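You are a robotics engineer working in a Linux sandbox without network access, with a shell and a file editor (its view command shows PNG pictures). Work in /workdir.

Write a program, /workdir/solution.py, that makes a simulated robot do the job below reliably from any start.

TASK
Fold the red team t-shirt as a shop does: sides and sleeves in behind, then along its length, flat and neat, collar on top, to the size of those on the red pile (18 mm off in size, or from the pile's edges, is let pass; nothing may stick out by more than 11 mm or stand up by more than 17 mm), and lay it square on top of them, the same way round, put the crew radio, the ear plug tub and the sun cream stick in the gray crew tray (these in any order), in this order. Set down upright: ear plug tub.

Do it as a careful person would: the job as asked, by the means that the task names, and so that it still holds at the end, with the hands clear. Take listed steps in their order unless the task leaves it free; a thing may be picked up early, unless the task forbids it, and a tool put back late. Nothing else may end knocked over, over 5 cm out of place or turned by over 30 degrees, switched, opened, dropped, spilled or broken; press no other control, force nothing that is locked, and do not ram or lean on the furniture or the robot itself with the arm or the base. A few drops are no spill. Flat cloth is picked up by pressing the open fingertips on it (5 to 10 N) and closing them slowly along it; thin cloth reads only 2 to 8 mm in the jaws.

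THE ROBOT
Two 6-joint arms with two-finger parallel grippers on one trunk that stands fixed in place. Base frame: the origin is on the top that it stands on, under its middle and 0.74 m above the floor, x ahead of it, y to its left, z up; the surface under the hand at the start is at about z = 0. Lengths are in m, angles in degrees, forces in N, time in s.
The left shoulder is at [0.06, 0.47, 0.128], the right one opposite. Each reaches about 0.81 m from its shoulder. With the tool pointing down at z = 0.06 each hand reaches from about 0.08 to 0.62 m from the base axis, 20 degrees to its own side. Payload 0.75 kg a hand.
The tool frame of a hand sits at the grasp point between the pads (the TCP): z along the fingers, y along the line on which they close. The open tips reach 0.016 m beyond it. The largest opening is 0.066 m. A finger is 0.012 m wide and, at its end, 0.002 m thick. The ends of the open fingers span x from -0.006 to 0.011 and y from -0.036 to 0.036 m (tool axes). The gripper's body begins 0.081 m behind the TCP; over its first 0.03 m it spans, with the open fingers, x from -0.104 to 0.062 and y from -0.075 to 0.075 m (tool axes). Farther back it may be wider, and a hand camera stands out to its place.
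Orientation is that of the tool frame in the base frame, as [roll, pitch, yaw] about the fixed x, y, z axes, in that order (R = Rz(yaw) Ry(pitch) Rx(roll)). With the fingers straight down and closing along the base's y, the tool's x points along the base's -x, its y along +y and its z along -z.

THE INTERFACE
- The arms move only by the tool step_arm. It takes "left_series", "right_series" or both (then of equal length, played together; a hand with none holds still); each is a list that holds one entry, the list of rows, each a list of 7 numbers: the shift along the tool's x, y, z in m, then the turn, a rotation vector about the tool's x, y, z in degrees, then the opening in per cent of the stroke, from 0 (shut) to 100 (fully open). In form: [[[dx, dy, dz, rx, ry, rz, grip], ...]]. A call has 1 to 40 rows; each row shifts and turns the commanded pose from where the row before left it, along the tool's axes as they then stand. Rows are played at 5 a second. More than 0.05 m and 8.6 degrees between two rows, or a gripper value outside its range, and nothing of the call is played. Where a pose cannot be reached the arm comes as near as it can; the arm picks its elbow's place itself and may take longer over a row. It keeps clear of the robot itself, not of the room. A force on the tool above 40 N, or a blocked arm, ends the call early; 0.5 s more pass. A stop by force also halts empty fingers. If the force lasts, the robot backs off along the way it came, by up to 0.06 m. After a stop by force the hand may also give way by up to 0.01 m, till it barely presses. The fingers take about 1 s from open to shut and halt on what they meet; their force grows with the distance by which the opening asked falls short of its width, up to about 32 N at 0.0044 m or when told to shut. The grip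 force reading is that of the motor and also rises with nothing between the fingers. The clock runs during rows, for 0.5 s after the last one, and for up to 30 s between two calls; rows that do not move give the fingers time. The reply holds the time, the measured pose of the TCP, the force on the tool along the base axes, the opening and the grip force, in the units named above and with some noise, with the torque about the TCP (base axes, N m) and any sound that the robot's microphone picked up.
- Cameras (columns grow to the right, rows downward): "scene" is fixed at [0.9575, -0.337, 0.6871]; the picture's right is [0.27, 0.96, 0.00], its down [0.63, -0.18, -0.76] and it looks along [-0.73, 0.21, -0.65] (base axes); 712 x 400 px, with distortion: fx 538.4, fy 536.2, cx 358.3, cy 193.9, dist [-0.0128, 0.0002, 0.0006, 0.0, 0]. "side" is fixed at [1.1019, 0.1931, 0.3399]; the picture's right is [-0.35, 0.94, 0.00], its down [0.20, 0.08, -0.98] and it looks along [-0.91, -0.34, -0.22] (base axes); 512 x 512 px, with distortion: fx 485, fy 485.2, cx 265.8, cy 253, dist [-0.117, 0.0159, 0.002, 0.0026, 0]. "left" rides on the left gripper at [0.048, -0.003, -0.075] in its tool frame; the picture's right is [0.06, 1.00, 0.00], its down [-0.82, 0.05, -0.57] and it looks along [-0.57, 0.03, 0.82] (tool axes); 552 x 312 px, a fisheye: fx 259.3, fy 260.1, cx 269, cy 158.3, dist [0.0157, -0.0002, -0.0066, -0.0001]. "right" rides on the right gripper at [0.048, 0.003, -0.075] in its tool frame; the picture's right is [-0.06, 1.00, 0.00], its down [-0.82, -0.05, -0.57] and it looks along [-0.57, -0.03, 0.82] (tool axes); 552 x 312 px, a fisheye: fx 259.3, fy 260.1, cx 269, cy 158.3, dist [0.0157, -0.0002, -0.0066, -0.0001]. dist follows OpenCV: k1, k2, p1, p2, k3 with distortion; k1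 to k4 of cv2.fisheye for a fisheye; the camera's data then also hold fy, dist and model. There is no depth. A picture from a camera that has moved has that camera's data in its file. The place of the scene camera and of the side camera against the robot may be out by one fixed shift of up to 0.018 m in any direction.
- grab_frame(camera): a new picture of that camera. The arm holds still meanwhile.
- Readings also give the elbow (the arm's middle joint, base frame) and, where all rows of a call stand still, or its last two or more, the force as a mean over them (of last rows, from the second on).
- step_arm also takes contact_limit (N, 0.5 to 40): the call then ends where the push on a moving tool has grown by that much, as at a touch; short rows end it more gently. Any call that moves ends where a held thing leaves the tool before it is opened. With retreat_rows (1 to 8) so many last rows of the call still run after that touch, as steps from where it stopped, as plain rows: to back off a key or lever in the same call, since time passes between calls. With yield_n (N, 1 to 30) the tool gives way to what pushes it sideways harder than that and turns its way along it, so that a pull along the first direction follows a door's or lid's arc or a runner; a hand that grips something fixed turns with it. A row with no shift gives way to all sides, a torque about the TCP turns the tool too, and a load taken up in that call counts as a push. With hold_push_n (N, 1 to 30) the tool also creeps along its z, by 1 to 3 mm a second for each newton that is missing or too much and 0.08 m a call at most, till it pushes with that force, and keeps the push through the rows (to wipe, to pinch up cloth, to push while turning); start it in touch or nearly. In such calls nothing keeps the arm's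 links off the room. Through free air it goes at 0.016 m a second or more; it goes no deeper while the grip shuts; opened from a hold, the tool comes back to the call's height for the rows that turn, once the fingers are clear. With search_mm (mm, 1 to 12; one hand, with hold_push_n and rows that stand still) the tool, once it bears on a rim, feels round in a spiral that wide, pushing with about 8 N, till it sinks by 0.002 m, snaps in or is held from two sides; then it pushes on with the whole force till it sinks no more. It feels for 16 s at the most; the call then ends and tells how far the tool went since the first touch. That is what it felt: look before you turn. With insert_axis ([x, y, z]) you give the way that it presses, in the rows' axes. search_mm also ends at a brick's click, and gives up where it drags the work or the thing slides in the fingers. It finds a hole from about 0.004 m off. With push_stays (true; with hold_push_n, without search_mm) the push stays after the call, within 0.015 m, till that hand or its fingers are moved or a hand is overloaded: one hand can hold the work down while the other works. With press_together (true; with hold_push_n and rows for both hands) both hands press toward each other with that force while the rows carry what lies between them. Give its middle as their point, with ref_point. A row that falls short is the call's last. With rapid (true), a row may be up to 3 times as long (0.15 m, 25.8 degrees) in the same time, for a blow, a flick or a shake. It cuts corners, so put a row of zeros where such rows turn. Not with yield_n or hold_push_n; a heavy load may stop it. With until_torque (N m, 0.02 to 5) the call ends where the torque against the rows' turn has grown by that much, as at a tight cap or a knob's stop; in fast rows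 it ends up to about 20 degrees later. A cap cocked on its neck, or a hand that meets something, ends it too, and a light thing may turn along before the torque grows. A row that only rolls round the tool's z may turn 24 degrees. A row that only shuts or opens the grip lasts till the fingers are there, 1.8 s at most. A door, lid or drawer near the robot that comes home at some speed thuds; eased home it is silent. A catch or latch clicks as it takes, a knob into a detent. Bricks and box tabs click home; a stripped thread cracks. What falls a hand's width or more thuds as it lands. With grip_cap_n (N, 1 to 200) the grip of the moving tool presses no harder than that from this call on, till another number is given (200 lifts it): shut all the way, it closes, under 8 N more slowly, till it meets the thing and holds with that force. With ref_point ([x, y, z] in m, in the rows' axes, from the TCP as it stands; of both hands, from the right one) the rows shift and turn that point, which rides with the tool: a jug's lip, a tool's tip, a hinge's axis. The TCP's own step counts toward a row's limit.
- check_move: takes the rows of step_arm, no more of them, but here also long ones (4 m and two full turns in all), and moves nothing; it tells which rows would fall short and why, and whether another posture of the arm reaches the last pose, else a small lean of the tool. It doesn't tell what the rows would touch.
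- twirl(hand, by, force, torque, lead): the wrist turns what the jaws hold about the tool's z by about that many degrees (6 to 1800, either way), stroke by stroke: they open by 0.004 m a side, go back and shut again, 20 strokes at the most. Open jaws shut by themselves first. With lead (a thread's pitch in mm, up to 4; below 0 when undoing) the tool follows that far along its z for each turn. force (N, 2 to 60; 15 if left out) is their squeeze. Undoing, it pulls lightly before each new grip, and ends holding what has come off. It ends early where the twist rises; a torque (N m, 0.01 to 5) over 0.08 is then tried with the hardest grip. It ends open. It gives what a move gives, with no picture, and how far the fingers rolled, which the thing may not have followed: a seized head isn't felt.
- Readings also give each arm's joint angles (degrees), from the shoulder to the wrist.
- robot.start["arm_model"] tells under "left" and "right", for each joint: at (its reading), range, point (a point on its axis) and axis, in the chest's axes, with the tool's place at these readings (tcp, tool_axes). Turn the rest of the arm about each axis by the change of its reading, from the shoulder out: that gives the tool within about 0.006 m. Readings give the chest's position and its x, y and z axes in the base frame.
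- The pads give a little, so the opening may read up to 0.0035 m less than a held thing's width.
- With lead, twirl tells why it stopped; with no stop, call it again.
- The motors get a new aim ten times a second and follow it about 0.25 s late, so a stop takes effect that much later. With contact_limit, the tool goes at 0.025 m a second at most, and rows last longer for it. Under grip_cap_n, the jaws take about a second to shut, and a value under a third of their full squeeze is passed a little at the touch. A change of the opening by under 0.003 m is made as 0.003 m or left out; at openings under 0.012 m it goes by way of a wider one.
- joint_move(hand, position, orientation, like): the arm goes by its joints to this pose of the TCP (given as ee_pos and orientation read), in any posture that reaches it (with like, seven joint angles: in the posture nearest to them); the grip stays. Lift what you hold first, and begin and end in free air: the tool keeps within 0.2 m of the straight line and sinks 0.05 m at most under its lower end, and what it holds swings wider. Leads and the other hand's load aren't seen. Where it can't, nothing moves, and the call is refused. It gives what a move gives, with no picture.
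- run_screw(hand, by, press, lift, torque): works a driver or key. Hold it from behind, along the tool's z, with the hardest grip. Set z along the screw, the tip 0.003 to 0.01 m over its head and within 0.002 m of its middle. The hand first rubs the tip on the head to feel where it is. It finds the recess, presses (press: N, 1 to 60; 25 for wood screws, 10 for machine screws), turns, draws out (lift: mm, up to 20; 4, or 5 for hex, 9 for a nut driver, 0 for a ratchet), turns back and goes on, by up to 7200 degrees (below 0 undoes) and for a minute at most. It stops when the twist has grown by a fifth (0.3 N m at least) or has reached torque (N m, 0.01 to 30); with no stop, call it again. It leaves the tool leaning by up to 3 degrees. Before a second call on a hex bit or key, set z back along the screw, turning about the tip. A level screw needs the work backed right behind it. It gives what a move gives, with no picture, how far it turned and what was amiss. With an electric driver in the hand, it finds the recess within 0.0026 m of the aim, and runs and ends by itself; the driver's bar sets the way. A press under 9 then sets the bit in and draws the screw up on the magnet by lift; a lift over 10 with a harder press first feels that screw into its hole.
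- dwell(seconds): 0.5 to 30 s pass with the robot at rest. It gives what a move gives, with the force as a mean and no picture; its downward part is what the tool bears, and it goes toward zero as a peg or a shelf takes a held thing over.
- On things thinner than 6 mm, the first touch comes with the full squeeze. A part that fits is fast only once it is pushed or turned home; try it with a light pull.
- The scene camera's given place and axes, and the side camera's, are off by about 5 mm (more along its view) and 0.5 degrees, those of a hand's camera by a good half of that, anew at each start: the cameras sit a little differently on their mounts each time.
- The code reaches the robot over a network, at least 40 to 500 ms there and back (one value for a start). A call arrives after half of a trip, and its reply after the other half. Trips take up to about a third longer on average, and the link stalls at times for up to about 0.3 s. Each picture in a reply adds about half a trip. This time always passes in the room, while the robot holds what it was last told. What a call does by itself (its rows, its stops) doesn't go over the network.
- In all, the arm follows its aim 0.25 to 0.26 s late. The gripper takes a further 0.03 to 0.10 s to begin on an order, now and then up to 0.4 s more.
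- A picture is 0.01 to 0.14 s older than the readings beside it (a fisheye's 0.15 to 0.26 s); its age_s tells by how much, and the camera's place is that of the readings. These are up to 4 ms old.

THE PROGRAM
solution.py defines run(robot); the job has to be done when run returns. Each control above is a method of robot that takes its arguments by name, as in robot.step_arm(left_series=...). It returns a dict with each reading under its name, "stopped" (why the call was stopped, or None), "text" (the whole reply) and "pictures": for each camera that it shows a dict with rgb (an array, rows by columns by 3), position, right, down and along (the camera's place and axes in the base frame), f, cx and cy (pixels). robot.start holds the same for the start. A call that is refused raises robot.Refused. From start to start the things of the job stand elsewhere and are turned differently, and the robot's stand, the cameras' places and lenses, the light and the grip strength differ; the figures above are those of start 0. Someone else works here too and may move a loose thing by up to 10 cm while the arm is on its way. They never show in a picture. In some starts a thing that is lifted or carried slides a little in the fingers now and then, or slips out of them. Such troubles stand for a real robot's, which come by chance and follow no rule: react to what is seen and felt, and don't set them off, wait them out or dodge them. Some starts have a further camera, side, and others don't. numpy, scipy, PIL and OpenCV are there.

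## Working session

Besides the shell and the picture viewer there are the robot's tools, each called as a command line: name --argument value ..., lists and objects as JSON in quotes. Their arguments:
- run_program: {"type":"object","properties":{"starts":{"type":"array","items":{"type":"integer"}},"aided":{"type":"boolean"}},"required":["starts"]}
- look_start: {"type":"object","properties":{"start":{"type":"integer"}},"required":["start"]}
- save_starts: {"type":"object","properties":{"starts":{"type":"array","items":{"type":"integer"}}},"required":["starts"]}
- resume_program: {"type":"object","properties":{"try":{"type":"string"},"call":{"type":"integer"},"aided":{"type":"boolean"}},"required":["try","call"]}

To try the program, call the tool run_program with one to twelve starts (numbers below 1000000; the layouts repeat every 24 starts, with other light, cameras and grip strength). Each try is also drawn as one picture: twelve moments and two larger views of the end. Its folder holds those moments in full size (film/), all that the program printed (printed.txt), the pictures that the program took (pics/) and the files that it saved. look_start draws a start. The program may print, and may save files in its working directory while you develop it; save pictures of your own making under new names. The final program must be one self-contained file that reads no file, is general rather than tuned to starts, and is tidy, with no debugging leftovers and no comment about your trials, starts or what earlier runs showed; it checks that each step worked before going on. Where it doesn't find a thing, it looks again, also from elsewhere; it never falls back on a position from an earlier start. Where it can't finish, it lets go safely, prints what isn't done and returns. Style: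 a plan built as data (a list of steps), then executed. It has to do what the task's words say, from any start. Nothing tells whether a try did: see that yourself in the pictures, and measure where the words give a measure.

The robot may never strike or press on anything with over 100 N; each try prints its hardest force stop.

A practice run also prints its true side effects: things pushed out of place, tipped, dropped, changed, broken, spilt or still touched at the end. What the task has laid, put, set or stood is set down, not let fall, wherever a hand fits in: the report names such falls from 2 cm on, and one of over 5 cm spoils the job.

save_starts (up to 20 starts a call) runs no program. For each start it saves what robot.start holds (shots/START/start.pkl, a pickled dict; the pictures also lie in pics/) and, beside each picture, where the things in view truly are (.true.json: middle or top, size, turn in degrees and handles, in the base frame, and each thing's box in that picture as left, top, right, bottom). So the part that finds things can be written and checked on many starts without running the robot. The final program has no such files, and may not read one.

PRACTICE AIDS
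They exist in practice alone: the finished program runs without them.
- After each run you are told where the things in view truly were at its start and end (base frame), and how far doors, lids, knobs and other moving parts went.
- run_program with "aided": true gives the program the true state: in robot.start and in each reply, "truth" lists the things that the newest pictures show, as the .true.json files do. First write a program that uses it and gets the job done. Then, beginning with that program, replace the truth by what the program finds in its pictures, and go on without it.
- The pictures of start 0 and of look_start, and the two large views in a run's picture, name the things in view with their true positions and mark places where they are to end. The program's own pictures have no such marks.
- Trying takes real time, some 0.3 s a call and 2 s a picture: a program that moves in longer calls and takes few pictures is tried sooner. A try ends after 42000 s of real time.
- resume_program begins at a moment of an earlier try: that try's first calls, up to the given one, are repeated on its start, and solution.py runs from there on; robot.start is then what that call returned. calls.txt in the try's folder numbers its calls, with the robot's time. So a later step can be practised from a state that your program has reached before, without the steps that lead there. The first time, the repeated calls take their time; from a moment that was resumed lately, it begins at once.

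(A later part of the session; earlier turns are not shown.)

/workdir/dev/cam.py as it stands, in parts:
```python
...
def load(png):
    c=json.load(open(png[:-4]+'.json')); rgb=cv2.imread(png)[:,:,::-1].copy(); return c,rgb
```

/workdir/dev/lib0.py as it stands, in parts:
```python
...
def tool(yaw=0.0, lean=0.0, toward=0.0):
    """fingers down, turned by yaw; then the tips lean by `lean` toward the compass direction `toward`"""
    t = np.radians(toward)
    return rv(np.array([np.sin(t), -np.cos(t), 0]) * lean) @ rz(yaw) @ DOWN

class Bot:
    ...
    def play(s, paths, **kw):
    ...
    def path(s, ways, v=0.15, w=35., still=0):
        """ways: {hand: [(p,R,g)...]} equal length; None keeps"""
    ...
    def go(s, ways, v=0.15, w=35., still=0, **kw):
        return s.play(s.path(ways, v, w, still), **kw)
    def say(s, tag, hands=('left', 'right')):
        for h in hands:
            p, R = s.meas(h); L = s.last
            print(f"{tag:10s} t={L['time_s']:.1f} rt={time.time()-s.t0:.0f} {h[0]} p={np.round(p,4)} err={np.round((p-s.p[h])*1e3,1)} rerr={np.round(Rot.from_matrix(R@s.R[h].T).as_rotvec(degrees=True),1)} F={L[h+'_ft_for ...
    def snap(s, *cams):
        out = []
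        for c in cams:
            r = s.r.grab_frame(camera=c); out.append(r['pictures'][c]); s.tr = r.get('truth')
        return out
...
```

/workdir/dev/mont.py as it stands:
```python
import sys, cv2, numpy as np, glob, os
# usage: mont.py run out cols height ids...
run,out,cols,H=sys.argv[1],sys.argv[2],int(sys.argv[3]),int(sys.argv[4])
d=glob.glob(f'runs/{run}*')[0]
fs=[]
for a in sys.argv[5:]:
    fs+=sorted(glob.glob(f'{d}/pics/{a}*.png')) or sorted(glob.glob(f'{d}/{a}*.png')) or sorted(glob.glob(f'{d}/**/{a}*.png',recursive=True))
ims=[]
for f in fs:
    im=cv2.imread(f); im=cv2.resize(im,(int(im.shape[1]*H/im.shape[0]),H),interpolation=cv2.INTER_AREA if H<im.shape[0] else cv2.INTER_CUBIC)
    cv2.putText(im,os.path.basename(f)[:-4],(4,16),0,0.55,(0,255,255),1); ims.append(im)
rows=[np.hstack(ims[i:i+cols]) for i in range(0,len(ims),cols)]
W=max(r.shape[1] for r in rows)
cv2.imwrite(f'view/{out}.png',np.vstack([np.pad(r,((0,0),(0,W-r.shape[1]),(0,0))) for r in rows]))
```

View /workdir/runs/005_start15/film.png

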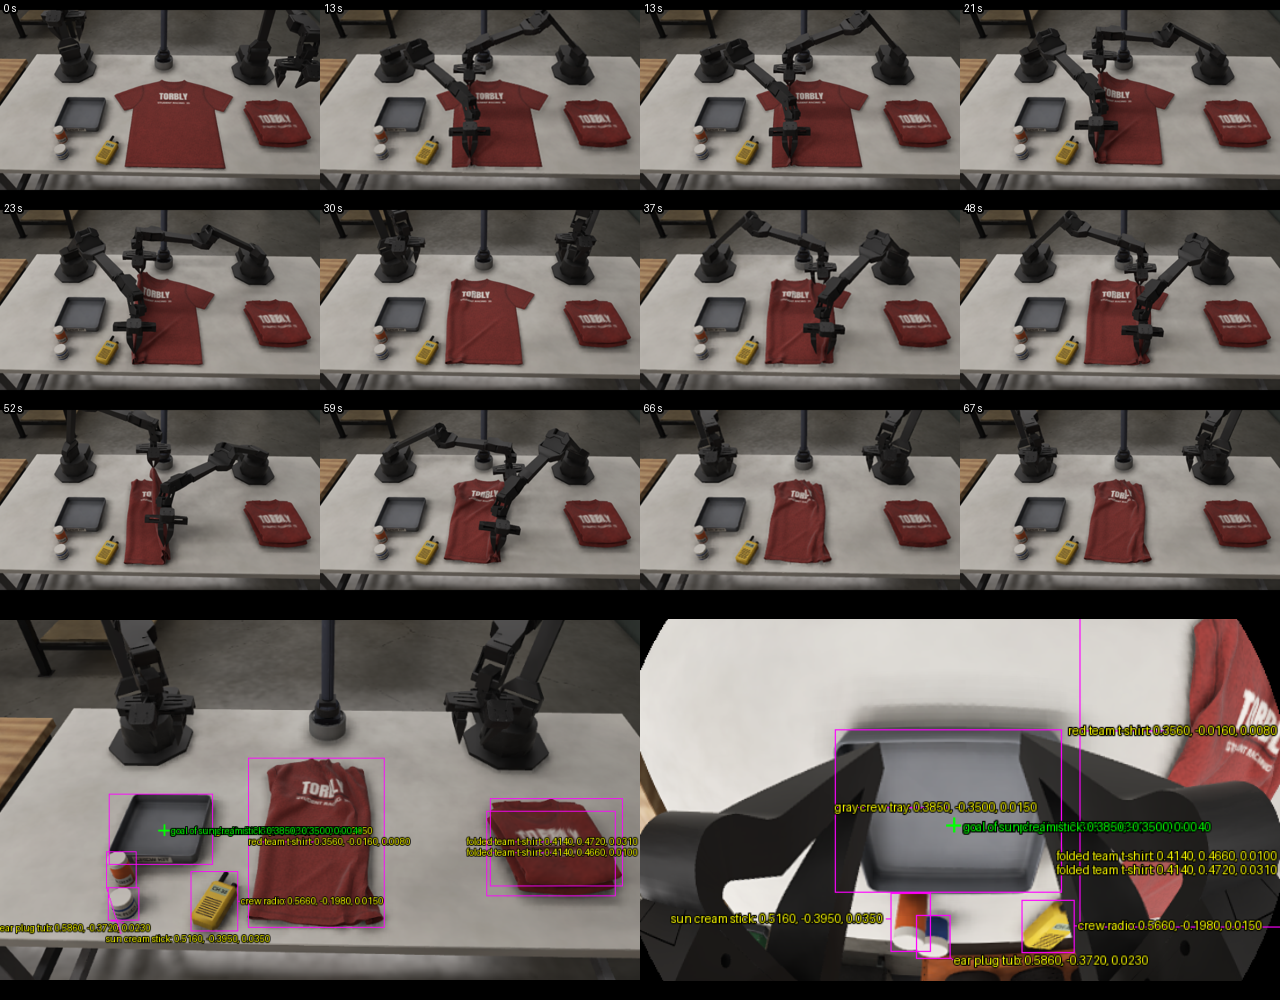

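```bash
cd /workdir; python3 dev/mont.py 005_start15 m 4 270 004 005 009 010 011 012 014 015 016 017 019 020 024 025 022 023 027 028 031 032; cat > dev/e3.py <<'EOF'
def run(robot):
    b = Bot(robot)
    R = tool(0, 35, 0)
    ways = {'right': [([0.59, -0.0575, 0.2], R, 60), ([0.59, -0.0575, 0.13],)], 'left': [([0.186, -0.0575, 0.2], tool(), 60), ([0.186, -0.0575, 0.13],)]}
    P = b.path(ways, 0.2, 35, 2)
    for h in P: print(h, np.round(b.rows(h, P[h]), 3))
    b.play(P); b.say('above'); print(b.last['text'])
    b.go({h: [(b.p[h] + [0, 0, 0.03],), (b.p[h] + [0, 0.02, 0.06],), (b.p[h] + [0, 0.05, 0.09],)] for h in ways}); b.say('up'); print(b.last['text'])
    b.go({h: [(None,)] for h in ways}, still=4); b.say('still'); print(b.last['text'])
EOF
cat dev/lib0.py dev/e3.py > solution.py
```

```text
(no output)
```

View /workdir/view/m.png

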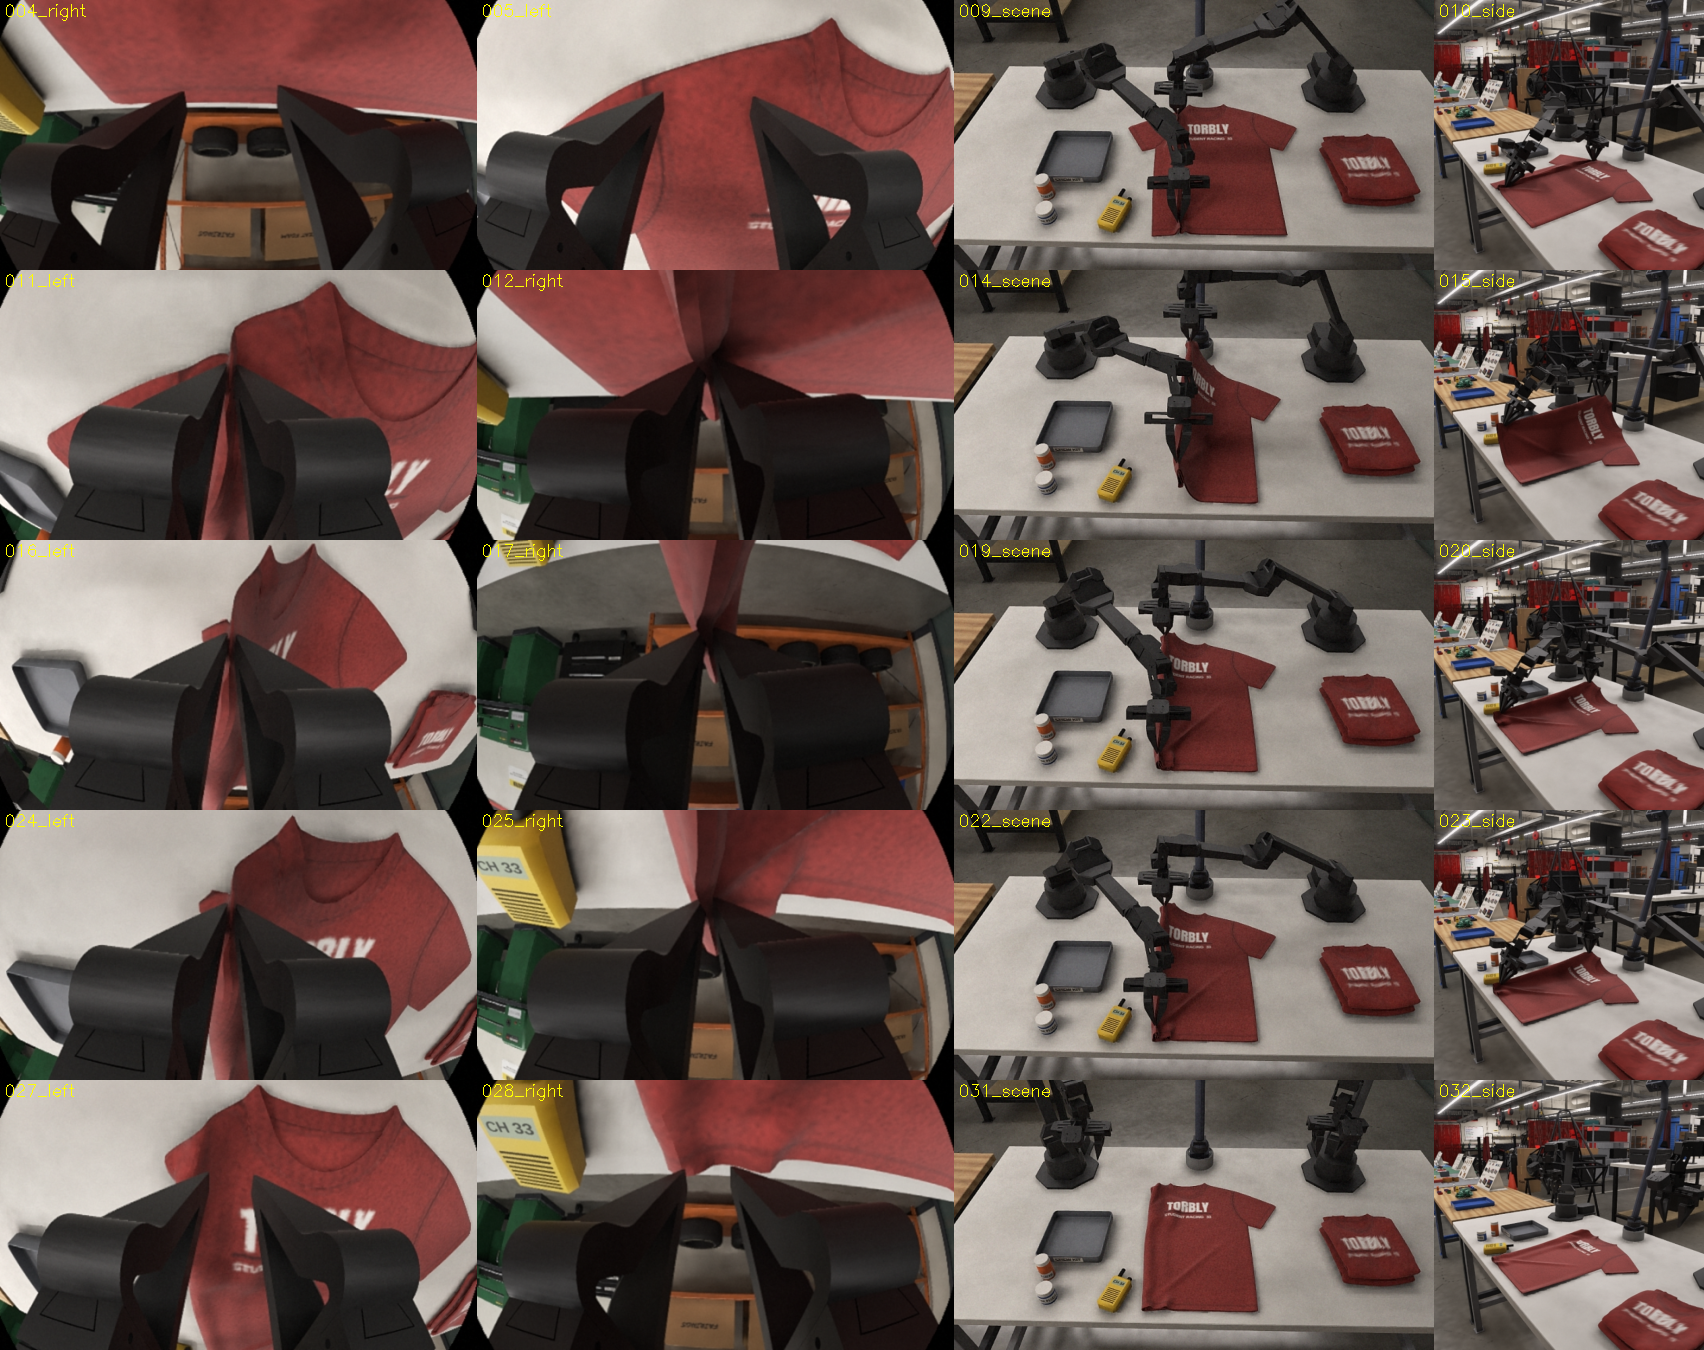

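run_program --starts '[15]'

```text
start 15: the program ran to its end; ended at 7 s after 3 calls; force stops 0; side effects: none; picture: runs/006_start15/film.png
truly, at the start (base frame, m): red team t-shirt middle [0.371, 0.05, 0.002], its own corners (two of the hem, then the upper outer ends) [[0.631, -0.132, 0.002], [0.631, 0.232, 0.003], [0.244, 0.324, 0.003], [0.244, -0.224, 0.003]], the middle of its top edge [0.147, 0.05, 0.002], 100% lying open; crew radio middle [0.566, -0.198, 0.015], turned 71.0 degrees; gray crew tray top [0.385, -0.35, 0.004], turned 90.0 degrees; ear plug tub middle [0.586, -0.372, 0.023], turned 115.0 degrees; sun cream stick middle [0.516, -0.395, 0.035], turned 90.0 degrees; folded team t-shirt middle [0.414, 0.472, 0.031], turned 95.0 degrees; folded team t-shirt middle [0.414, 0.466, 0.01], turned 92.0 degrees; gray crew tray middle [0.385, -0.35, 0.015], turned 90.0 degrees
truly, at the end (base frame, m): red team t-shirt middle [0.371, 0.05, 0.002], its own corners (two of the hem, then the upper outer ends) [[0.631, -0.132, 0.002], [0.631, 0.232, 0.003], [0.244, 0.324, 0.003], [0.244, -0.224, 0.003]], the middle of its top edge [0.147, 0.05, 0.002], 100% lying open; crew radio middle [0.566, -0.198, 0.015], turned 71.0 degrees; gray crew tray top [0.385, -0.35, 0.004], turned 90.0 degrees; ear plug tub middle [0.586, -0.372, 0.023], turned 115.0 degrees; sun cream stick middle [0.516, -0.395, 0.035], turned 90.0 degrees; gray crew tray middle [0.385, -0.35, 0.015], turned 90.0 degrees
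0]
chest position: [0.0, -0.0001, 0.1281]
chest axes: [[1.0, 0.0, 0.0], [0.0, 1.0, 0.0], [0.0, 0.0, 1.0]]
up         t=4.6 rt=4 l p=[ 0.2015 -0.0238  0.2232] err=[ 15.5 -16.3   3.2] rerr=[ 0.9 -0.6 -0.1] F=[-3.1, 12.0, -5.4] w=0.041 g=0.0
up         t=4.6 rt=4 r p=[ 0.558  -0.0893  0.2113] err=[-32.  -81.8  -8.7] rerr=[-0.2  4.1 -0.1] F=[-2.8, -1.5, 0.2] w=0.041 g=0.0
time_s: 4.6
left_ee_pos: [0.2015, -0.0238, 0.2232]
left_orientation: [179.1, 0.6, 179.9]
left_ft_force: [-3.1, 12.0, -5.4]
left_wrist_torque: [-0.17, 0.02, -0.01]
left_width: 0.041
left_grip_force: 0.0
left_joint angles: [74.3, 37.9, 0.0, 33.6, -0.8, 109.1, 73.9]
left_elbow: [0.1229, 0.2471, 0.328]
right_ee_pos: [0.558, -0.0893, 0.2113]
right_orientation: [-179.8, 30.9, -180.0]
right_ft_force: [-2.8, -1.5, 0.2]
right_wrist_torque: [0.14, -0.07, 0.09]
right_width: 0.041
right_grip_force: 0.0
right_joint angles: [44.0, 52.8, 0.0, 13.4, -21.0, 90.7, 39.4]
right_elbow: [0.2581, -0.2792, 0.2622]
right hand out of reach, approached as far as the arm can: row 1 (row 1: the arm is stretched; short by 0.029 m and 0.0 degrees)
left joints allow a turn about the tool's z of: [240.0, -100.0]
right joints allow a turn about the tool's z of: [130.0, -210.0]
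chest position: [0.0, -0.0001, 0.1281]
chest axes: [[1.0, 0.0, 0.0], [0.0, 1.0, 0.0], [0.0, 0.0, 1.0]]
still      t=6.4 rt=5 l p=[ 0.2014 -0.0241  0.224 ] err=[ 15.4 -16.6   4. ] rerr=[ 0.9 -0.6 -0.1] F=[-3.1, 11.9, -5.1] w=0.041 g=0.0
still      t=6.4 rt=5 r p=[ 0.558  -0.0892  0.2114] err=[-32.  -81.7  -8.6] rerr=[-0.2  4.1 -0.2] F=[-1.6, -2.9, 0.9] w=0.041 g=0.1
time_s: 6.4
left_ee_pos: [0.2014, -0.0241, 0.224]
left_orientation: [179.1, 0.6, 179.9]
left_ft_force: [-3.1, 11.9, -5.1]
left_mean force: [-3.86, 12.91, -5.79]
left_wrist_torque: [-0.24, 0.03, -0.06]
left_width: 0.041
left_grip_force: 0.0
left_joint angles: [74.3, 38.1, 0.0, 33.1, -0.9, 109.5, 73.9]
left_elbow: [0.123, 0.247, 0.3269]
right_ee_pos: [0.558, -0.0892, 0.2114]
right_orientation: [-179.8, 30.9, 179.9]
right_ft_force: [-1.6, -2.9, 0.9]
right_mean force: [-2.41, -2.69, 0.42]
right_wrist_torque: [0.15, -0.06, 0.07]
right_width: 0.041
right_grip_force: 0.1
right_joint angles: [44.0, 52.9, 0.0, 13.3, -21.0, 90.7, 39.4]
right_elbow: [0.2581, -0.2792, 0.2622]
left joints allow a turn about the tool's z of: [240.0, -100.0]
right joints allow a turn about the tool's z of: [130.0, -210.0]
chest position: [0.0, -0.0001, 0.1281]
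chest axes: [[1.0, 0.0, 0.0], [0.0, 1.0, 0.0], [0.0, 0.0, 1.0]]
```

```bash
cd /workdir
cat > dev/kin.py <<'EOF'
import numpy as np
from scipy.spatial.transform import Rotation as Rot
SH={'left':np.array([0.06,0.47,0.128]),'right':np.array([0.06,-0.47,0.128])}
L1=np.hypot(.3,.06); A1=np.arctan2(.06,.3); L2=.3; L3=.2
def Rz(a): c,s=np.cos(a),np.sin(a); return np.array([[c,-s,0],[s,c,0],[0,0,1]])
def Ry(a): c,s=np.cos(a),np.sin(a); return np.array([[c,0,s],[0,1,0],[-s,0,c]])
def fk(h,q):
    """q: 6 angles rad (waist, shoulder, elbow, forearm roll, wrist, roll), mirrored for left"""
    m=-1 if h=='left' else 1
    R=Rz(m*q[0]); e=SH[h]+R@Ry(q[1])@np.array([.06,0,.3])
    R=R@Ry(q[1]+q[2]); w=e+R@np.array([0,0,L2])
    R=R@Rz(m*q[3])@Ry(q[4])@Rz(m*q[5])
    return w+L3*R[:,2],R
def ik(h,p,R):
    m=-1 if h=='left' else 1
    w=p-L3*R[:,2]-SH[h]; q0=np.arctan2(w[1],w[0]); r=np.hypot(w[0],w[1]); d=min(np.linalg.norm(w),L1+L2-1e-9)
    el=np.arccos((d*d-L1*L1-L2*L2)/(2*L1*L2)); a=np.arctan2(r,w[2])-np.arctan2(L2*np.sin(el),L1+L2*np.cos(el))
    q1=a-A1; q2=el+A1
    M=(Rz(q0)@Ry(q1+q2)).T@R
    q4=np.arccos(np.clip(M[2,2],-1,1)); q3=np.arctan2(M[1,2],M[0,2]); q5=np.arctan2(M[2,1],-M[2,0])
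    return np.array([m*q0,q1,q2,m*q3,q4,m*q5])
EOF
python3 -c "
import sys; sys.path.insert(0,'dev')
from kin import *
import pickle
for s in (0,1,22):
    d=pickle.load(open(f'shots/{s}/start.pkl','rb'))
    for h in ('left','right'):
        q=np.radians(np.delete(d[h+'_joint angles'],2)); p,R=fk(h,q)
        Rm=Rot.from_euler('xyz',d[h+'_orientation'],degrees=True).as_matrix()
        print(np.round((p-d[h+'_ee_pos'])*1e3,1),np.round(Rot.from_matrix(R@Rm.T).as_rotvec(degrees=True),2), np.round(np.degrees(ik(h,np.array(d[h+'_ee_pos']),Rm)-q),2))
"
cat > dev/e4.py <<'EOF'
SH={'left':np.array([0.06,0.47,0.128]),'right':np.array([0.06,-0.47,0.128])}
def run(robot):
    b = Bot(robot); rng = np.random.default_rng(1); log = []
    home = {'left': [0.25, 0.40, 0.25], 'right': [0.25, -0.40, 0.25]}
    b.go({h: [(home[h], tool())] for h in home}, v=0.2)
    def rec(h, pic):
        r = dict(h=h, p=b.p[h].copy(), R=b.R[h].copy(), last={k: v for k, v in b.last.items() if k not in ('pictures', 'truth')})
        if pic: r['pic'] = b.snap(h)[0]
        log.append(r)
    for h, m in (('left', 1), ('right', -1)):
        n = 0
        while n < 26:
            p = np.array([rng.uniform(0.17, 0.5), m * rng.uniform(-0.05, 0.3), rng.uniform(0.07, 0.26)])
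            R = tool(rng.uniform(-60, 30) * m if n % 2 else 0, rng.uniform(0, 35) if n % 3 else 0, rng.uniform(-180, 180))
            w = p - 0.2 * R[:, 2] - SH[h]
            if np.linalg.norm(w) > 0.585 or np.linalg.norm(w) < 0.25 or w[0] < 0.1 or w[2] > 0.33: continue
            n += 1
            b.go({h: [(p, R)]}, v=0.15); rec(h, False)
            if 'out of reach' in b.last['text']: print('short', b.last['text']); return
            b.go({h: [(None,)]}, still=2); rec(h, True)
            if n % 4 == 0:
                for d in ([0, 0, -.004], [0, 0, -.004], [0, 0, .004], [0, 0, .004], [0, 0, .004], [0, 0, .004], [0, 0, .004], [0, 0, .004], [0.005, 0, 0], [0.005, 0, 0], [-.005, 0, 0], [-.005, 0, 0], [-.005, 0, 0], [-.005, 0, 0]):
                    b.go({h: [(b.p[h] + d,)]}, still=1); rec(h, False)
        b.go({h: [(home[h], tool())]}, v=0.2)
    pickle.dump((log, robot.start), open('log.pkl', 'wb'))
EOF
cat dev/lib0.py dev/e4.py > solution.py
```

```text
[-0.3 -0.5 -0.6] [ 0.04  0.08 -0.12] [-0.03 -0.17  0.19 -0.06 -0.09  0.07]
[0.6 0.1 0. ] [-0.    0.05 -0.03] [ 0.02 -0.15  0.16 -0.01 -0.05 -0.01]
[ 0.5 -0.3 -0.2] [-0.   -0.   -0.02] [-0.04 -0.09  0.06 -0.    0.03 -0.02]
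[ 0.2  0.3 -0.2] [-0.    0.05  0.08] [-0.03 -0.06  0.03 -0.01 -0.01  0.04]
[ 0.1  0.4 -0.5] [ 0.   0.1 -0.1] [ 0.06 -0.08 -0.01  0.   -0.01  0.16]
[ 0.  -0.5 -0. ] [-0.12  0.07  0.  ] [-0.03 -0.04  0.04  0.11  0.09 -0.03]
```

run_program --starts '[15,10,2]' --aided true

```text
start 15: the program ran to its end; ended at 422 s after 327 calls; force stops 0; side effects: none; picture: runs/007_start15/film.png
truly, at the start (base frame, m): red team t-shirt middle [0.371, 0.05, 0.002], its own corners (two of the hem, then the upper outer ends) [[0.631, -0.132, 0.002], [0.631, 0.232, 0.003], [0.244, 0.324, 0.003], [0.244, -0.224, 0.003]], the middle of its top edge [0.147, 0.05, 0.002], 100% lying open; crew radio middle [0.566, -0.198, 0.015], turned 71.0 degrees; gray crew tray top [0.385, -0.35, 0.004], turned 90.0 degrees; ear plug tub middle [0.586, -0.372, 0.023], turned 115.0 degrees; sun cream stick middle [0.516, -0.395, 0.035], turned 90.0 degrees; folded team t-shirt middle [0.414, 0.472, 0.031], turned 95.0 degrees; folded team t-shirt middle [0.414, 0.466, 0.01], turned 92.0 degrees; gray crew tray middle [0.385, -0.35, 0.015], turned 90.0 degrees
truly, at the end (base frame, m): red team t-shirt middle [0.371, 0.05, 0.002], its own corners (two of the hem, then the upper outer ends) [[0.631, -0.132, 0.002], [0.631, 0.232, 0.003], [0.244, 0.324, 0.003], [0.244, -0.224, 0.003]], the middle of its top edge [0.147, 0.05, 0.002], 100% lying open; crew radio middle [0.566, -0.198, 0.015], turned 71.0 degrees; gray crew tray top [0.385, -0.35, 0.004], turned 90.0 degrees; ear plug tub middle [0.586, -0.372, 0.023], turned 115.0 degrees; sun cream stick middle [0.516, -0.395, 0.035], turned 90.0 degrees; folded team t-shirt middle [0.414, 0.472, 0.031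], turned 95.0 degrees; gray crew tray middle [0.385, -0.35, 0.015], turned 90.0 degrees; folded team t-shirt middle [0.414, 0.466, 0.01], turned 92.0 degrees

start 10: the program ran to its end; ended at 468 s after 327 calls; force stops 0; side effects: none; picture: runs/007_start10/film.png
truly, at the start (base frame, m): red team t-shirt middle [0.321, 0.05, 0.002], its own corners (two of the hem, then the upper outer ends) [[0.581, -0.132, 0.002], [0.581, 0.232, 0.003], [0.194, 0.324, 0.003], [0.194, -0.224, 0.003]], the middle of its top edge [0.097, 0.05, 0.002], 100% lying open; crew radio middle [0.517, -0.218, 0.015], turned 97.0 degrees; gray crew tray top [0.335, -0.35, 0.004], turned 90.0 degrees; ear plug tub middle [0.475, -0.324, 0.023], turned 108.0 degrees; sun cream stick middle [0.548, -0.419, 0.035], turned 105.0 degrees; folded team t-shirt middle [0.397, 0.475, 0.031], turned 108.0 degrees; folded team t-shirt middle [0.399, 0.465, 0.01], turned 105.0 degrees; gray crew tray middle [0.335, -0.35, 0.015], turned 90.0 degrees
truly, at the end (base frame, m): red team t-shirt middle [0.321, 0.05, 0.002], its own corners (two of the hem, then the upper outer ends) [[0.581, -0.132, 0.002], [0.581, 0.232, 0.003], [0.194, 0.324, 0.003], [0.194, -0.224, 0.003]], the middle of its top edge [0.097, 0.05, 0.002], 100% lying open; crew radio middle [0.517, -0.218, 0.015], turned 97.0 degrees; gray crew tray top [0.335, -0.35, 0.004], turned 90.0 degrees; ear plug tub middle [0.458, -0.39, 0.023], turned 108.0 degrees; sun cream stick middle [0.548, -0.419, 0.035], turned 105.0 degrees; gray crew tray middle [0.335, -0.35, 0.015], turned 90.0 degrees; folded team t-shirt middle [0.397, 0.475, 0.031], turned 108.0 degrees; folded team t-shirt middle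 [0.399, 0.465, 0.01], turned 105.0 degrees

start 2: the program ran to its end; ended at 338 s after 327 calls; force stops 0; side effects: none; picture: runs/007_start2/film.png
truly, at the start (base frame, m): red team t-shirt middle [0.321, 0.0, 0.002], its own corners (two of the hem, then the upper outer ends) [[0.581, -0.182, 0.002], [0.581, 0.182, 0.003], [0.194, 0.274, 0.003], [0.194, -0.274, 0.003]], the middle of its top edge [0.097, 0.0, 0.002], 100% lying open; crew radio middle [0.384, -0.236, 0.015], turned 80.0 degrees; gray crew tray top [0.335, -0.4, 0.004], turned 90.0 degrees; ear plug tub middle [0.477, -0.397, 0.023], turned 66.0 degrees; sun cream stick middle [0.53, -0.316, 0.035], turned 85.0 degrees; folded team t-shirt middle [0.406, 0.4, 0.031], turned 89.0 degrees; folded team t-shirt middle [0.409, 0.398, 0.01], turned 87.0 degrees; gray crew tray middle [0.335, -0.4, 0.015], turned 90.0 degrees
truly, at the end (base frame, m): red team t-shirt middle [0.321, 0.0, 0.002], its own corners (two of the hem, then the upper outer ends) [[0.581, -0.182, 0.002], [0.581, 0.182, 0.003], [0.194, 0.274, 0.003], [0.194, -0.274, 0.003]], the middle of its top edge [0.097, 0.0, 0.002], 100% lying open; crew radio middle [0.384, -0.236, 0.015], turned 80.0 degrees; gray crew tray top [0.335, -0.4, 0.004], turned 90.0 degrees; ear plug tub middle [0.477, -0.397, 0.023], turned 66.0 degrees; sun cream stick middle [0.53, -0.316, 0.035], turned 85.0 degrees; gray crew tray middle [0.335, -0.4, 0.015], turned 90.0 degrees; folded team t-shirt middle [0.406, 0.4, 0.031], turned 89.0 degrees; folded team t-shirt middle [0.409, 0.398, 0.01], turned 87.0 degrees
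```

```bash
cd /workdir; ls runs/007_start15; cat > dev/a1.py <<'EOF'
import sys; sys.path.insert(0,'dev')
from kin import *
import pickle
np.set_printoptions(linewidth=200,suppress=True,precision=2)
for run in sys.argv[1:]:
    log,st=pickle.load(open(f'runs/{run}/log.pkl','rb'))
    prev=None
    for i,r in enumerate(log[:44]):
        h=r['h']; L=r['last']; qc=ik(h,r['p'],r['R'])
        Rm=Rot.from_euler('xyz',L[h+'_orientation'],degrees=True).as_matrix()
        qm=ik(h,np.array(L[h+'_ee_pos']),Rm)
        if prev is not None: print(i,'P' if 'pic' in r else ' ',np.degrees(qc-prev).round(1),'err',np.degrees(qm-qc),((np.array(L[h+'_ee_pos'])-r['p'])*1e3).round(1),L[h+'_ft_force'])
        prev=qc
EOF
python3 dev/a1.py 007_start15
```

```text
calls.txt
film
film.png
log.pkl
pics
printed.txt
solution.py
1 P [0. 0. 0. 0. 0. 0.] err [-0.28 -0.25  0.33 -0.65  0.31 -0.2 ] [-0.3  4.6 -0.1] [-3.6, 2.0, 1.1]
2   [ 18.5  18.4 -48.7  17.4  38.9  -1.9] err [ 0.25 -0.66  1.46 -1.22 -0.67  0.04] [-0.4  3.7 -3.5] [-4.5, 6.3, -4.3]
3 P [0. 0. 0. 0. 0. 0.] err [ 0.22 -0.64  1.26 -1.13 -0.55  0.08] [-0.3  3.5 -2.6] [-4.6, 5.8, -4.6]
4   [-15.7  -6.5  30.2   2.6 -53.9  -5.5] err [ 0.16  0.65 -0.51 -1.25  0.7   0.71] [ 0.5  1.1 -4.1] [4.4, -3.1, 1.3]
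5 P [0. 0. 0. 0. 0. 0.] err [ 0.17  0.64 -0.36 -1.12  0.33  0.74] [ 0.8  0.7 -4.4] [3.5, -2.7, 0.7]
6   [ 24.6  27.9 -52.6 -20.   46.3  -6.9] err [ 0.22  0.37  0.31 -0.4  -0.01  0.26] [-1.   0.4 -5.1] [-6.3, 11.9, -3.9]
7 P [0. 0. 0. 0. 0. 0.] err [ 0.23  0.5   0.06 -0.49  0.15  0.27] [-0.7  0.3 -5. ] [-5.9, 11.4, -3.0]
8   [ 0.  -0.1  1.   0.  -0.9 -0. ] err [ 0.24  0.94 -1.01 -0.48  1.09  0.28] [-0.8  0.2 -3.6] [-5.3, 8.6, -1.1]
9   [ 0.  -0.1  1.   0.  -0.9  0. ] err [ 0.19  0.93 -0.78 -0.42  0.75  0.24] [-0.3 -0.1 -4.7] [2.9, -5.9, 2.9]
10   [ 0.   0.1 -1.  -0.   0.9 -0. ] err [ 0.22  0.87 -0.15 -0.48  0.31  0.26] [-0.6  0.2 -7.4] [-5.0, 8.7, -3.2]
11   [ 0.   0.1 -1.  -0.   0.9  0. ] err [ 0.23  0.8  -0.06 -0.48  0.28  0.27] [-0.8  0.3 -7.2] [-4.6, 9.8, -3.3]
12   [ 0.   0.2 -1.1 -0.   0.9  0. ] err [ 0.21  0.77 -0.17 -0.48  0.43  0.24] [-0.7  0.5 -6.3] [-5.9, 10.5, -3.5]
13   [ 0.   0.2 -1.1 -0.   0.9  0. ] err [ 0.22  0.61 -0.29 -0.49  0.39  0.24] [-0.5  0.1 -4.2] [-6.6, 11.1, -4.0]
14   [ 0.   0.2 -1.2 -0.   0.9  0. ] err [ 0.21  0.75 -0.54 -0.49  0.49  0.22] [-0.2 -0.2 -4.3] [-6.5, 11.0, -3.8]
15   [ 0.   0.2 -1.2 -0.   1.  -0. ] err [ 0.23  0.93 -0.99 -0.5   0.76  0.23] [-0.2 -0.6 -3.7] [-7.1, 12.1, -4.8]
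16   [-0.5  1.  -1.8  0.   0.8 -0.5] err [ 0.14  0.95 -0.85 -0.5   0.61  0.23] [ 0.6 -0.3 -4.6] [-7.6, 12.1, -3.4]
17   [-0.5  1.1 -2.   0.   0.9 -0.5] err [ 0.22  1.01 -0.97 -0.51  0.66  0.3 ] [ 0.  -0.7 -4.6] [-6.7, 10.2, -2.9]
18   [ 0.5 -1.1  2.  -0.  -0.9  0.5] err [-0.07  1.9  -1.74 -0.5   1.17 -0.09] [ 2.7 -0.  -9.1] [6.0, -9.6, 3.7]
19   [ 0.5 -1.   1.8 -0.  -0.8  0.5] err [ 0.04  2.64 -1.62 -0.63  1.1  -0.09] [  2.3  -0.6 -16.6] [8.6, -15.6, 3.1]
20   [ 0.5 -0.9  1.7 -0.  -0.8  0.5] err [ 0.1   2.77 -1.72 -0.8   1.16 -0.06] [  2.5  -0.8 -17.1] [8.3, -15.3, 3.0]
21   [ 0.5 -0.9  1.6 -0.  -0.7  0.5] err [ 0.1   2.58 -1.44 -0.82  0.97 -0.05] [  2.5  -0.7 -16.7] [7.8, -15.9, 2.6]
22   [-20.  -10.3  25.6   2.9 -10.6  21.5] err [-0.25  1.78 -0.95 -0.79  0.65 -0.33] [  4.3   2.7 -10.2] [9.6, -8.4, 1.5]
23 P [0. 0. 0. 0. 0. 0.] err [-0.22  1.77 -0.97 -0.79  0.68 -0.29] [  4.1   2.5 -10. ] [9.1, -6.4, 1.0]
24   [ 24.7 -14.3  18.5   2.4  12.8 -29.5] err [ 0.19  1.4  -0.49 -0.99 -0.22  0.38] [ 3.3 -2.2 -7.5] [2.7, -8.5, -0.5]
25 P [0. 0. 0. 0. 0. 0.] err [ 0.18  1.34 -0.41 -0.99 -0.23  0.38] [ 3.2 -1.9 -7.4] [3.3, -7.7, -0.5]
26   [-24.3  -6.9  18.6  -5.3 -33.5  30.2] err [ 0.2   1.05 -0.52 -0.51  0.59  0.1 ] [ 0.4  0.  -4.4] [4.6, -3.2, 1.1]
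27 P [0. 0. 0. 0. 0. 0.] err [ 0.15  0.99 -0.45 -0.43  0.5   0.02] [ 0.4  0.1 -4.4] [3.5, -3.0, 0.2]
28   [ -9.4   7.7 -12.5   6.2   8.    1. ] err [ 0.08 -0.24  0.58 -0.86 -0.49 -0.05] [ 0.2  2.7 -1.4] [-5.6, 3.6, -1.4]
29 P [0. 0. 0. 0. 0. 0.] err [ 0.09 -0.1   0.48 -0.72 -0.53 -0.08] [ 0.4  1.9 -1.9] [-5.6, 2.9, -1.9]
30   [ 0.   0.2  0.4  0.  -0.7 -0.1] err [ 0.1  -0.24 -0.02 -0.74  0.11  0.  ] [0.7 1.6 1.6] [-1.2, -0.2, 2.0]
31   [ 0.   0.3  0.4  0.  -0.7 -0.1] err [ 0.08 -0.2  -0.48 -0.81  0.17  0.05] [2.7 0.7 3.5] [0.7, -0.8, 3.9]
32   [ 0.  -0.3 -0.4 -0.   0.7  0.1] err [ 0.06  0.1  -0.05 -0.72 -0.48 -0.07] [ 2.6  0.7 -0.8] [1.3, -0.8, 1.8]
33   [ 0.  -0.2 -0.4 -0.   0.7  0.1] err [ 0.05  0.32  0.44 -0.65 -0.4  -0.16] [ 0.1  2.1 -4.7] [-0.9, 0.5, -2.4]
34   [ 0.  -0.2 -0.5 -0.   0.7  0.1] err [ 0.05  0.58  0.29 -0.63 -0.12  0.13] [-0.2  2.2 -5.8] [-2.9, 2.0, -3.2]
35   [ 0.  -0.2 -0.5 -0.   0.7  0.1] err [ 0.09  0.78  0.14 -0.64 -0.02  0.05] [ 0.   1.8 -6.5] [-2.3, 1.6, -3.1]
36   [ 0.  -0.2 -0.5 -0.   0.7  0.1] err [ 0.03  0.97  0.18 -0.57 -0.03 -0.05] [ 0.   2.  -8.1] [-0.9, 0.3, -3.4]
37   [ 0.  -0.2 -0.5 -0.   0.7  0.1] err [ 0.08  1.17  0.24 -0.56 -0.01 -0.03] [-0.5  1.9 -9.8] [0.2, 0.3, -4.1]
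38   [-0.4  0.8 -1.1 -0.   0.4 -0.3] err [ 0.13  0.42  0.42 -0.56 -0.03  0.17] [-1.3  1.9 -5.3] [-3.9, 2.5, -2.1]
39   [-0.4  0.8 -1.2 -0.   0.4 -0.3] err [ 0.21 -0.19  0.5  -0.48 -0.13  0.17] [-1.7  1.2 -1.2] [-6.9, 3.3, -2.4]
40   [ 0.4 -0.8  1.2  0.  -0.4  0.3] err [-0.06  0.58 -0.56 -0.51  0.33 -0.06] [ 2.4  1.  -1.6] [4.1, -2.8, 1.9]
41   [ 0.4 -0.8  1.1  0.  -0.4  0.3] err [-0.13  1.34 -0.48 -0.51  0.34 -0.19] [ 2.2  1.7 -7.5] [8.4, -5.3, -0.5]
42   [ 0.4 -0.8  1.1  0.  -0.4  0.3] err [-0.16  1.32 -0.4  -0.58  0.37 -0.21] [ 2.1  2.3 -7.6] [8.2, -4.8, -0.7]
43   [ 0.4 -0.8  1.1  0.  -0.4  0.3] err [-0.14  1.37 -0.59 -0.57  0.37 -0.18] [ 2.8  1.6 -7. ] [8.1, -4.7, 0.1]
```

```bash
cd /workdir; cat > dev/a2.py <<'EOF'
import sys; sys.path.insert(0,'dev')
from kin import *
import pickle
from scipy.optimize import least_squares
np.set_printoptions(linewidth=200,suppress=True,precision=2)
def pose(L,h): return np.array(L[h+'_ee_pos']),Rot.from_euler('xyz',L[h+'_orientation'],degrees=True).as_matrix()
def arms(h,q):
    p,R=fk(h,q); m=-1 if h=='left' else 1
    rad=np.array([np.cos(m*q[0]),np.sin(m*q[0]),0]); zr=R[:,2]@rad
    return np.sin(q[1]+A1),np.sin(q[1]+q[2]),zr
for run in sys.argv[1:]:
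  log,st=pickle.load(open(f'runs/{run}/log.pkl','rb'))
  for h in ('left','right'):
    rs=[r for r in log if r['h']==h]; p0,R0=pose(st,h)
    def res(x,show=False):
        D=Rot.from_rotvec(x[3:6],degrees=True).as_matrix()
        out=[];state=None;prev=None;E=[]
        for r in rs:
            p=p0+x[:3]/1e3+D@(r['p']-p0); R=D@r['R']
            steps=[(p,R)] if prev is None else [(p+(prev[0]-p)*f,R@Rot.from_rotvec(Rot.from_matrix(R.T@prev[1]).as_rotvec()*f).as_matrix()) for f in ((0.3,0.1,0) if np.linalg.norm(p-prev[0])>0.02 else (0,))]
            for pp,RR in steps:
                q=ik(h,pp,RR); a,b,c=arms(h,q)
                sag=np.array([0,x[6]*a+x[7]*b+x[8]*c,x[9]*b+x[10]*c,x[21],x[11]*c,0])
                fr=np.abs(np.array([x[12],x[13]+x[14]*(a+b),x[15]+x[16]*b,x[17],x[18],x[19]]))
                aim=np.degrees(q)+sag
                state=aim if state is None else np.clip(state,aim-fr,aim+fr)
            prev=(p,R)
            pm,Rm=pose(r['last'],h); pp,RR=fk(h,np.radians(state))
            qm=np.degrees(ik(h,pm,Rm)); E.append(qm-state)
            out.append(np.r_[(pp-pm)*1e3,Rot.from_matrix(RR@Rm.T).as_rotvec(degrees=True)*3])
        out=np.array(out)[1:]
        if show: print('  rms',out.std(0),'max',np.abs(out).max(0),'joint rms',np.std(E,0))
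        return np.r_[out.ravel(),x[20]]
    x=np.zeros(22); x[12:20]=[.2,.6,.1,.4,.1,.2,.4,.2]
    s=least_squares(res,x,loss='soft_l1',max_nfev=15); x=s.x
    print(run,h,st[h+'_ee_pos'],st[h+'_orientation'],'off',x[:6],'sag',x[6:12],x[21:],'fric',x[12:20]); res(x,True)
EOF
time python3 dev/a2.py 007_start15 007_start10 007_start2
```

```text
007_start15 left [0.3956, 0.471, 0.2031] [179.9, -0.7, 179.9] off [ 0.37  0.14  4.53 -0.03 -0.76 -0.07] sag [ 0.88  0.69  0.23  0.21  0.4  -0.01] [-0.09] fric [ 0.03  0.3   0.26  0.87 -0.51  0.23  0.22  0.14]
  rms [0.86 0.97 0.96 0.52 0.49 0.43] max [2.9  3.38 3.38 1.54 1.55 1.23] joint rms [0.13 0.26 0.41 0.15 0.28 0.18]
007_start15 right [0.2635, -0.3589, 0.319] [-179.9, -0.6, -180.0] off [-1.65 -0.43  4.52  0.31 -0.55 -0.05] sag [ 0.81  0.86  0.06  0.32  0.34 -0.29] [0.03] fric [ 0.06  0.01 -0.51 -0.51  0.94  0.16  0.13  0.13]
  rms [0.94 0.84 1.   0.47 0.36 0.41] max [3.4  2.46 3.89 1.11 1.23 1.06] joint rms [0.16 0.2  0.39 0.13 0.27 0.18]
007_start10 left [0.3963, 0.4708, 0.2624] [180.0, -0.8, 180.0] off [ 0.21 -1.08  5.02 -0.25 -0.89 -0.06] sag [ 0.97  0.63  0.32  0.48 -0.23  0.67] [-0.13] fric [ 0.07  0.11  0.4  -0.65  1.09  0.17  0.16  0.12]
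  rms [1.15 0.99 0.94 0.43 0.47 0.48] max [3.89 3.12 3.51 1.28 2.04 1.19] joint rms [0.15 0.25 0.41 0.15 0.27 0.16]
007_start10 right [0.2849, -0.4226, 0.2686] [-179.8, -0.6, 180.0] off [-1.91 -0.34  5.45  0.46 -0.8  -0.1 ] sag [ 0.77  1.16 -0.19  0.36  0.82 -0.54] [-0.01] fric [ 0.09  0.07 -0.51 -0.3   0.64  0.17  0.15  0.14]
  rms [1.03 0.95 1.03 0.5  0.33 0.49] max [2.84 3.18 3.86 2.02 1.14 1.74] joint rms [0.15 0.26 0.49 0.14 0.33 0.19]
007_start2 left [0.3954, 0.4695, 0.2036] [179.8, -0.8, 179.6] off [ 0.44  0.41  5.55 -0.27 -1.09 -0.05] sag [ 0.81  1.    0.61  0.24 -0.58  0.7 ] [-0.05] fric [0.08 0.17 0.41 0.01 0.36 0.19 0.17 0.14]
  rms [0.65 0.61 0.88 0.33 0.47 0.39] max [1.75 1.65 2.85 0.96 1.22 1.02] joint rms [0.1  0.17 0.25 0.13 0.21 0.14]
007_start2 right [0.3006, -0.3985, 0.3175] [-179.8, -0.5, -180.0] off [-1.79  0.31  4.41  0.   -0.61 -0.16] sag [ 0.75  0.73 -0.11  0.31  0.68 -0.3 ] [0.06] fric [ 0.09 -0.08 -0.46  0.47 -0.1   0.11  0.22  0.16]
  rms [0.77 0.62 0.72 0.39 0.34 0.46] max [2.11 2.01 2.29 1.27 1.48 1.1 ] joint rms [0.12 0.16 0.25 0.11 0.2  0.18]
real	1m6.795s
user	1m12.167s
sys	0m0.268s
```

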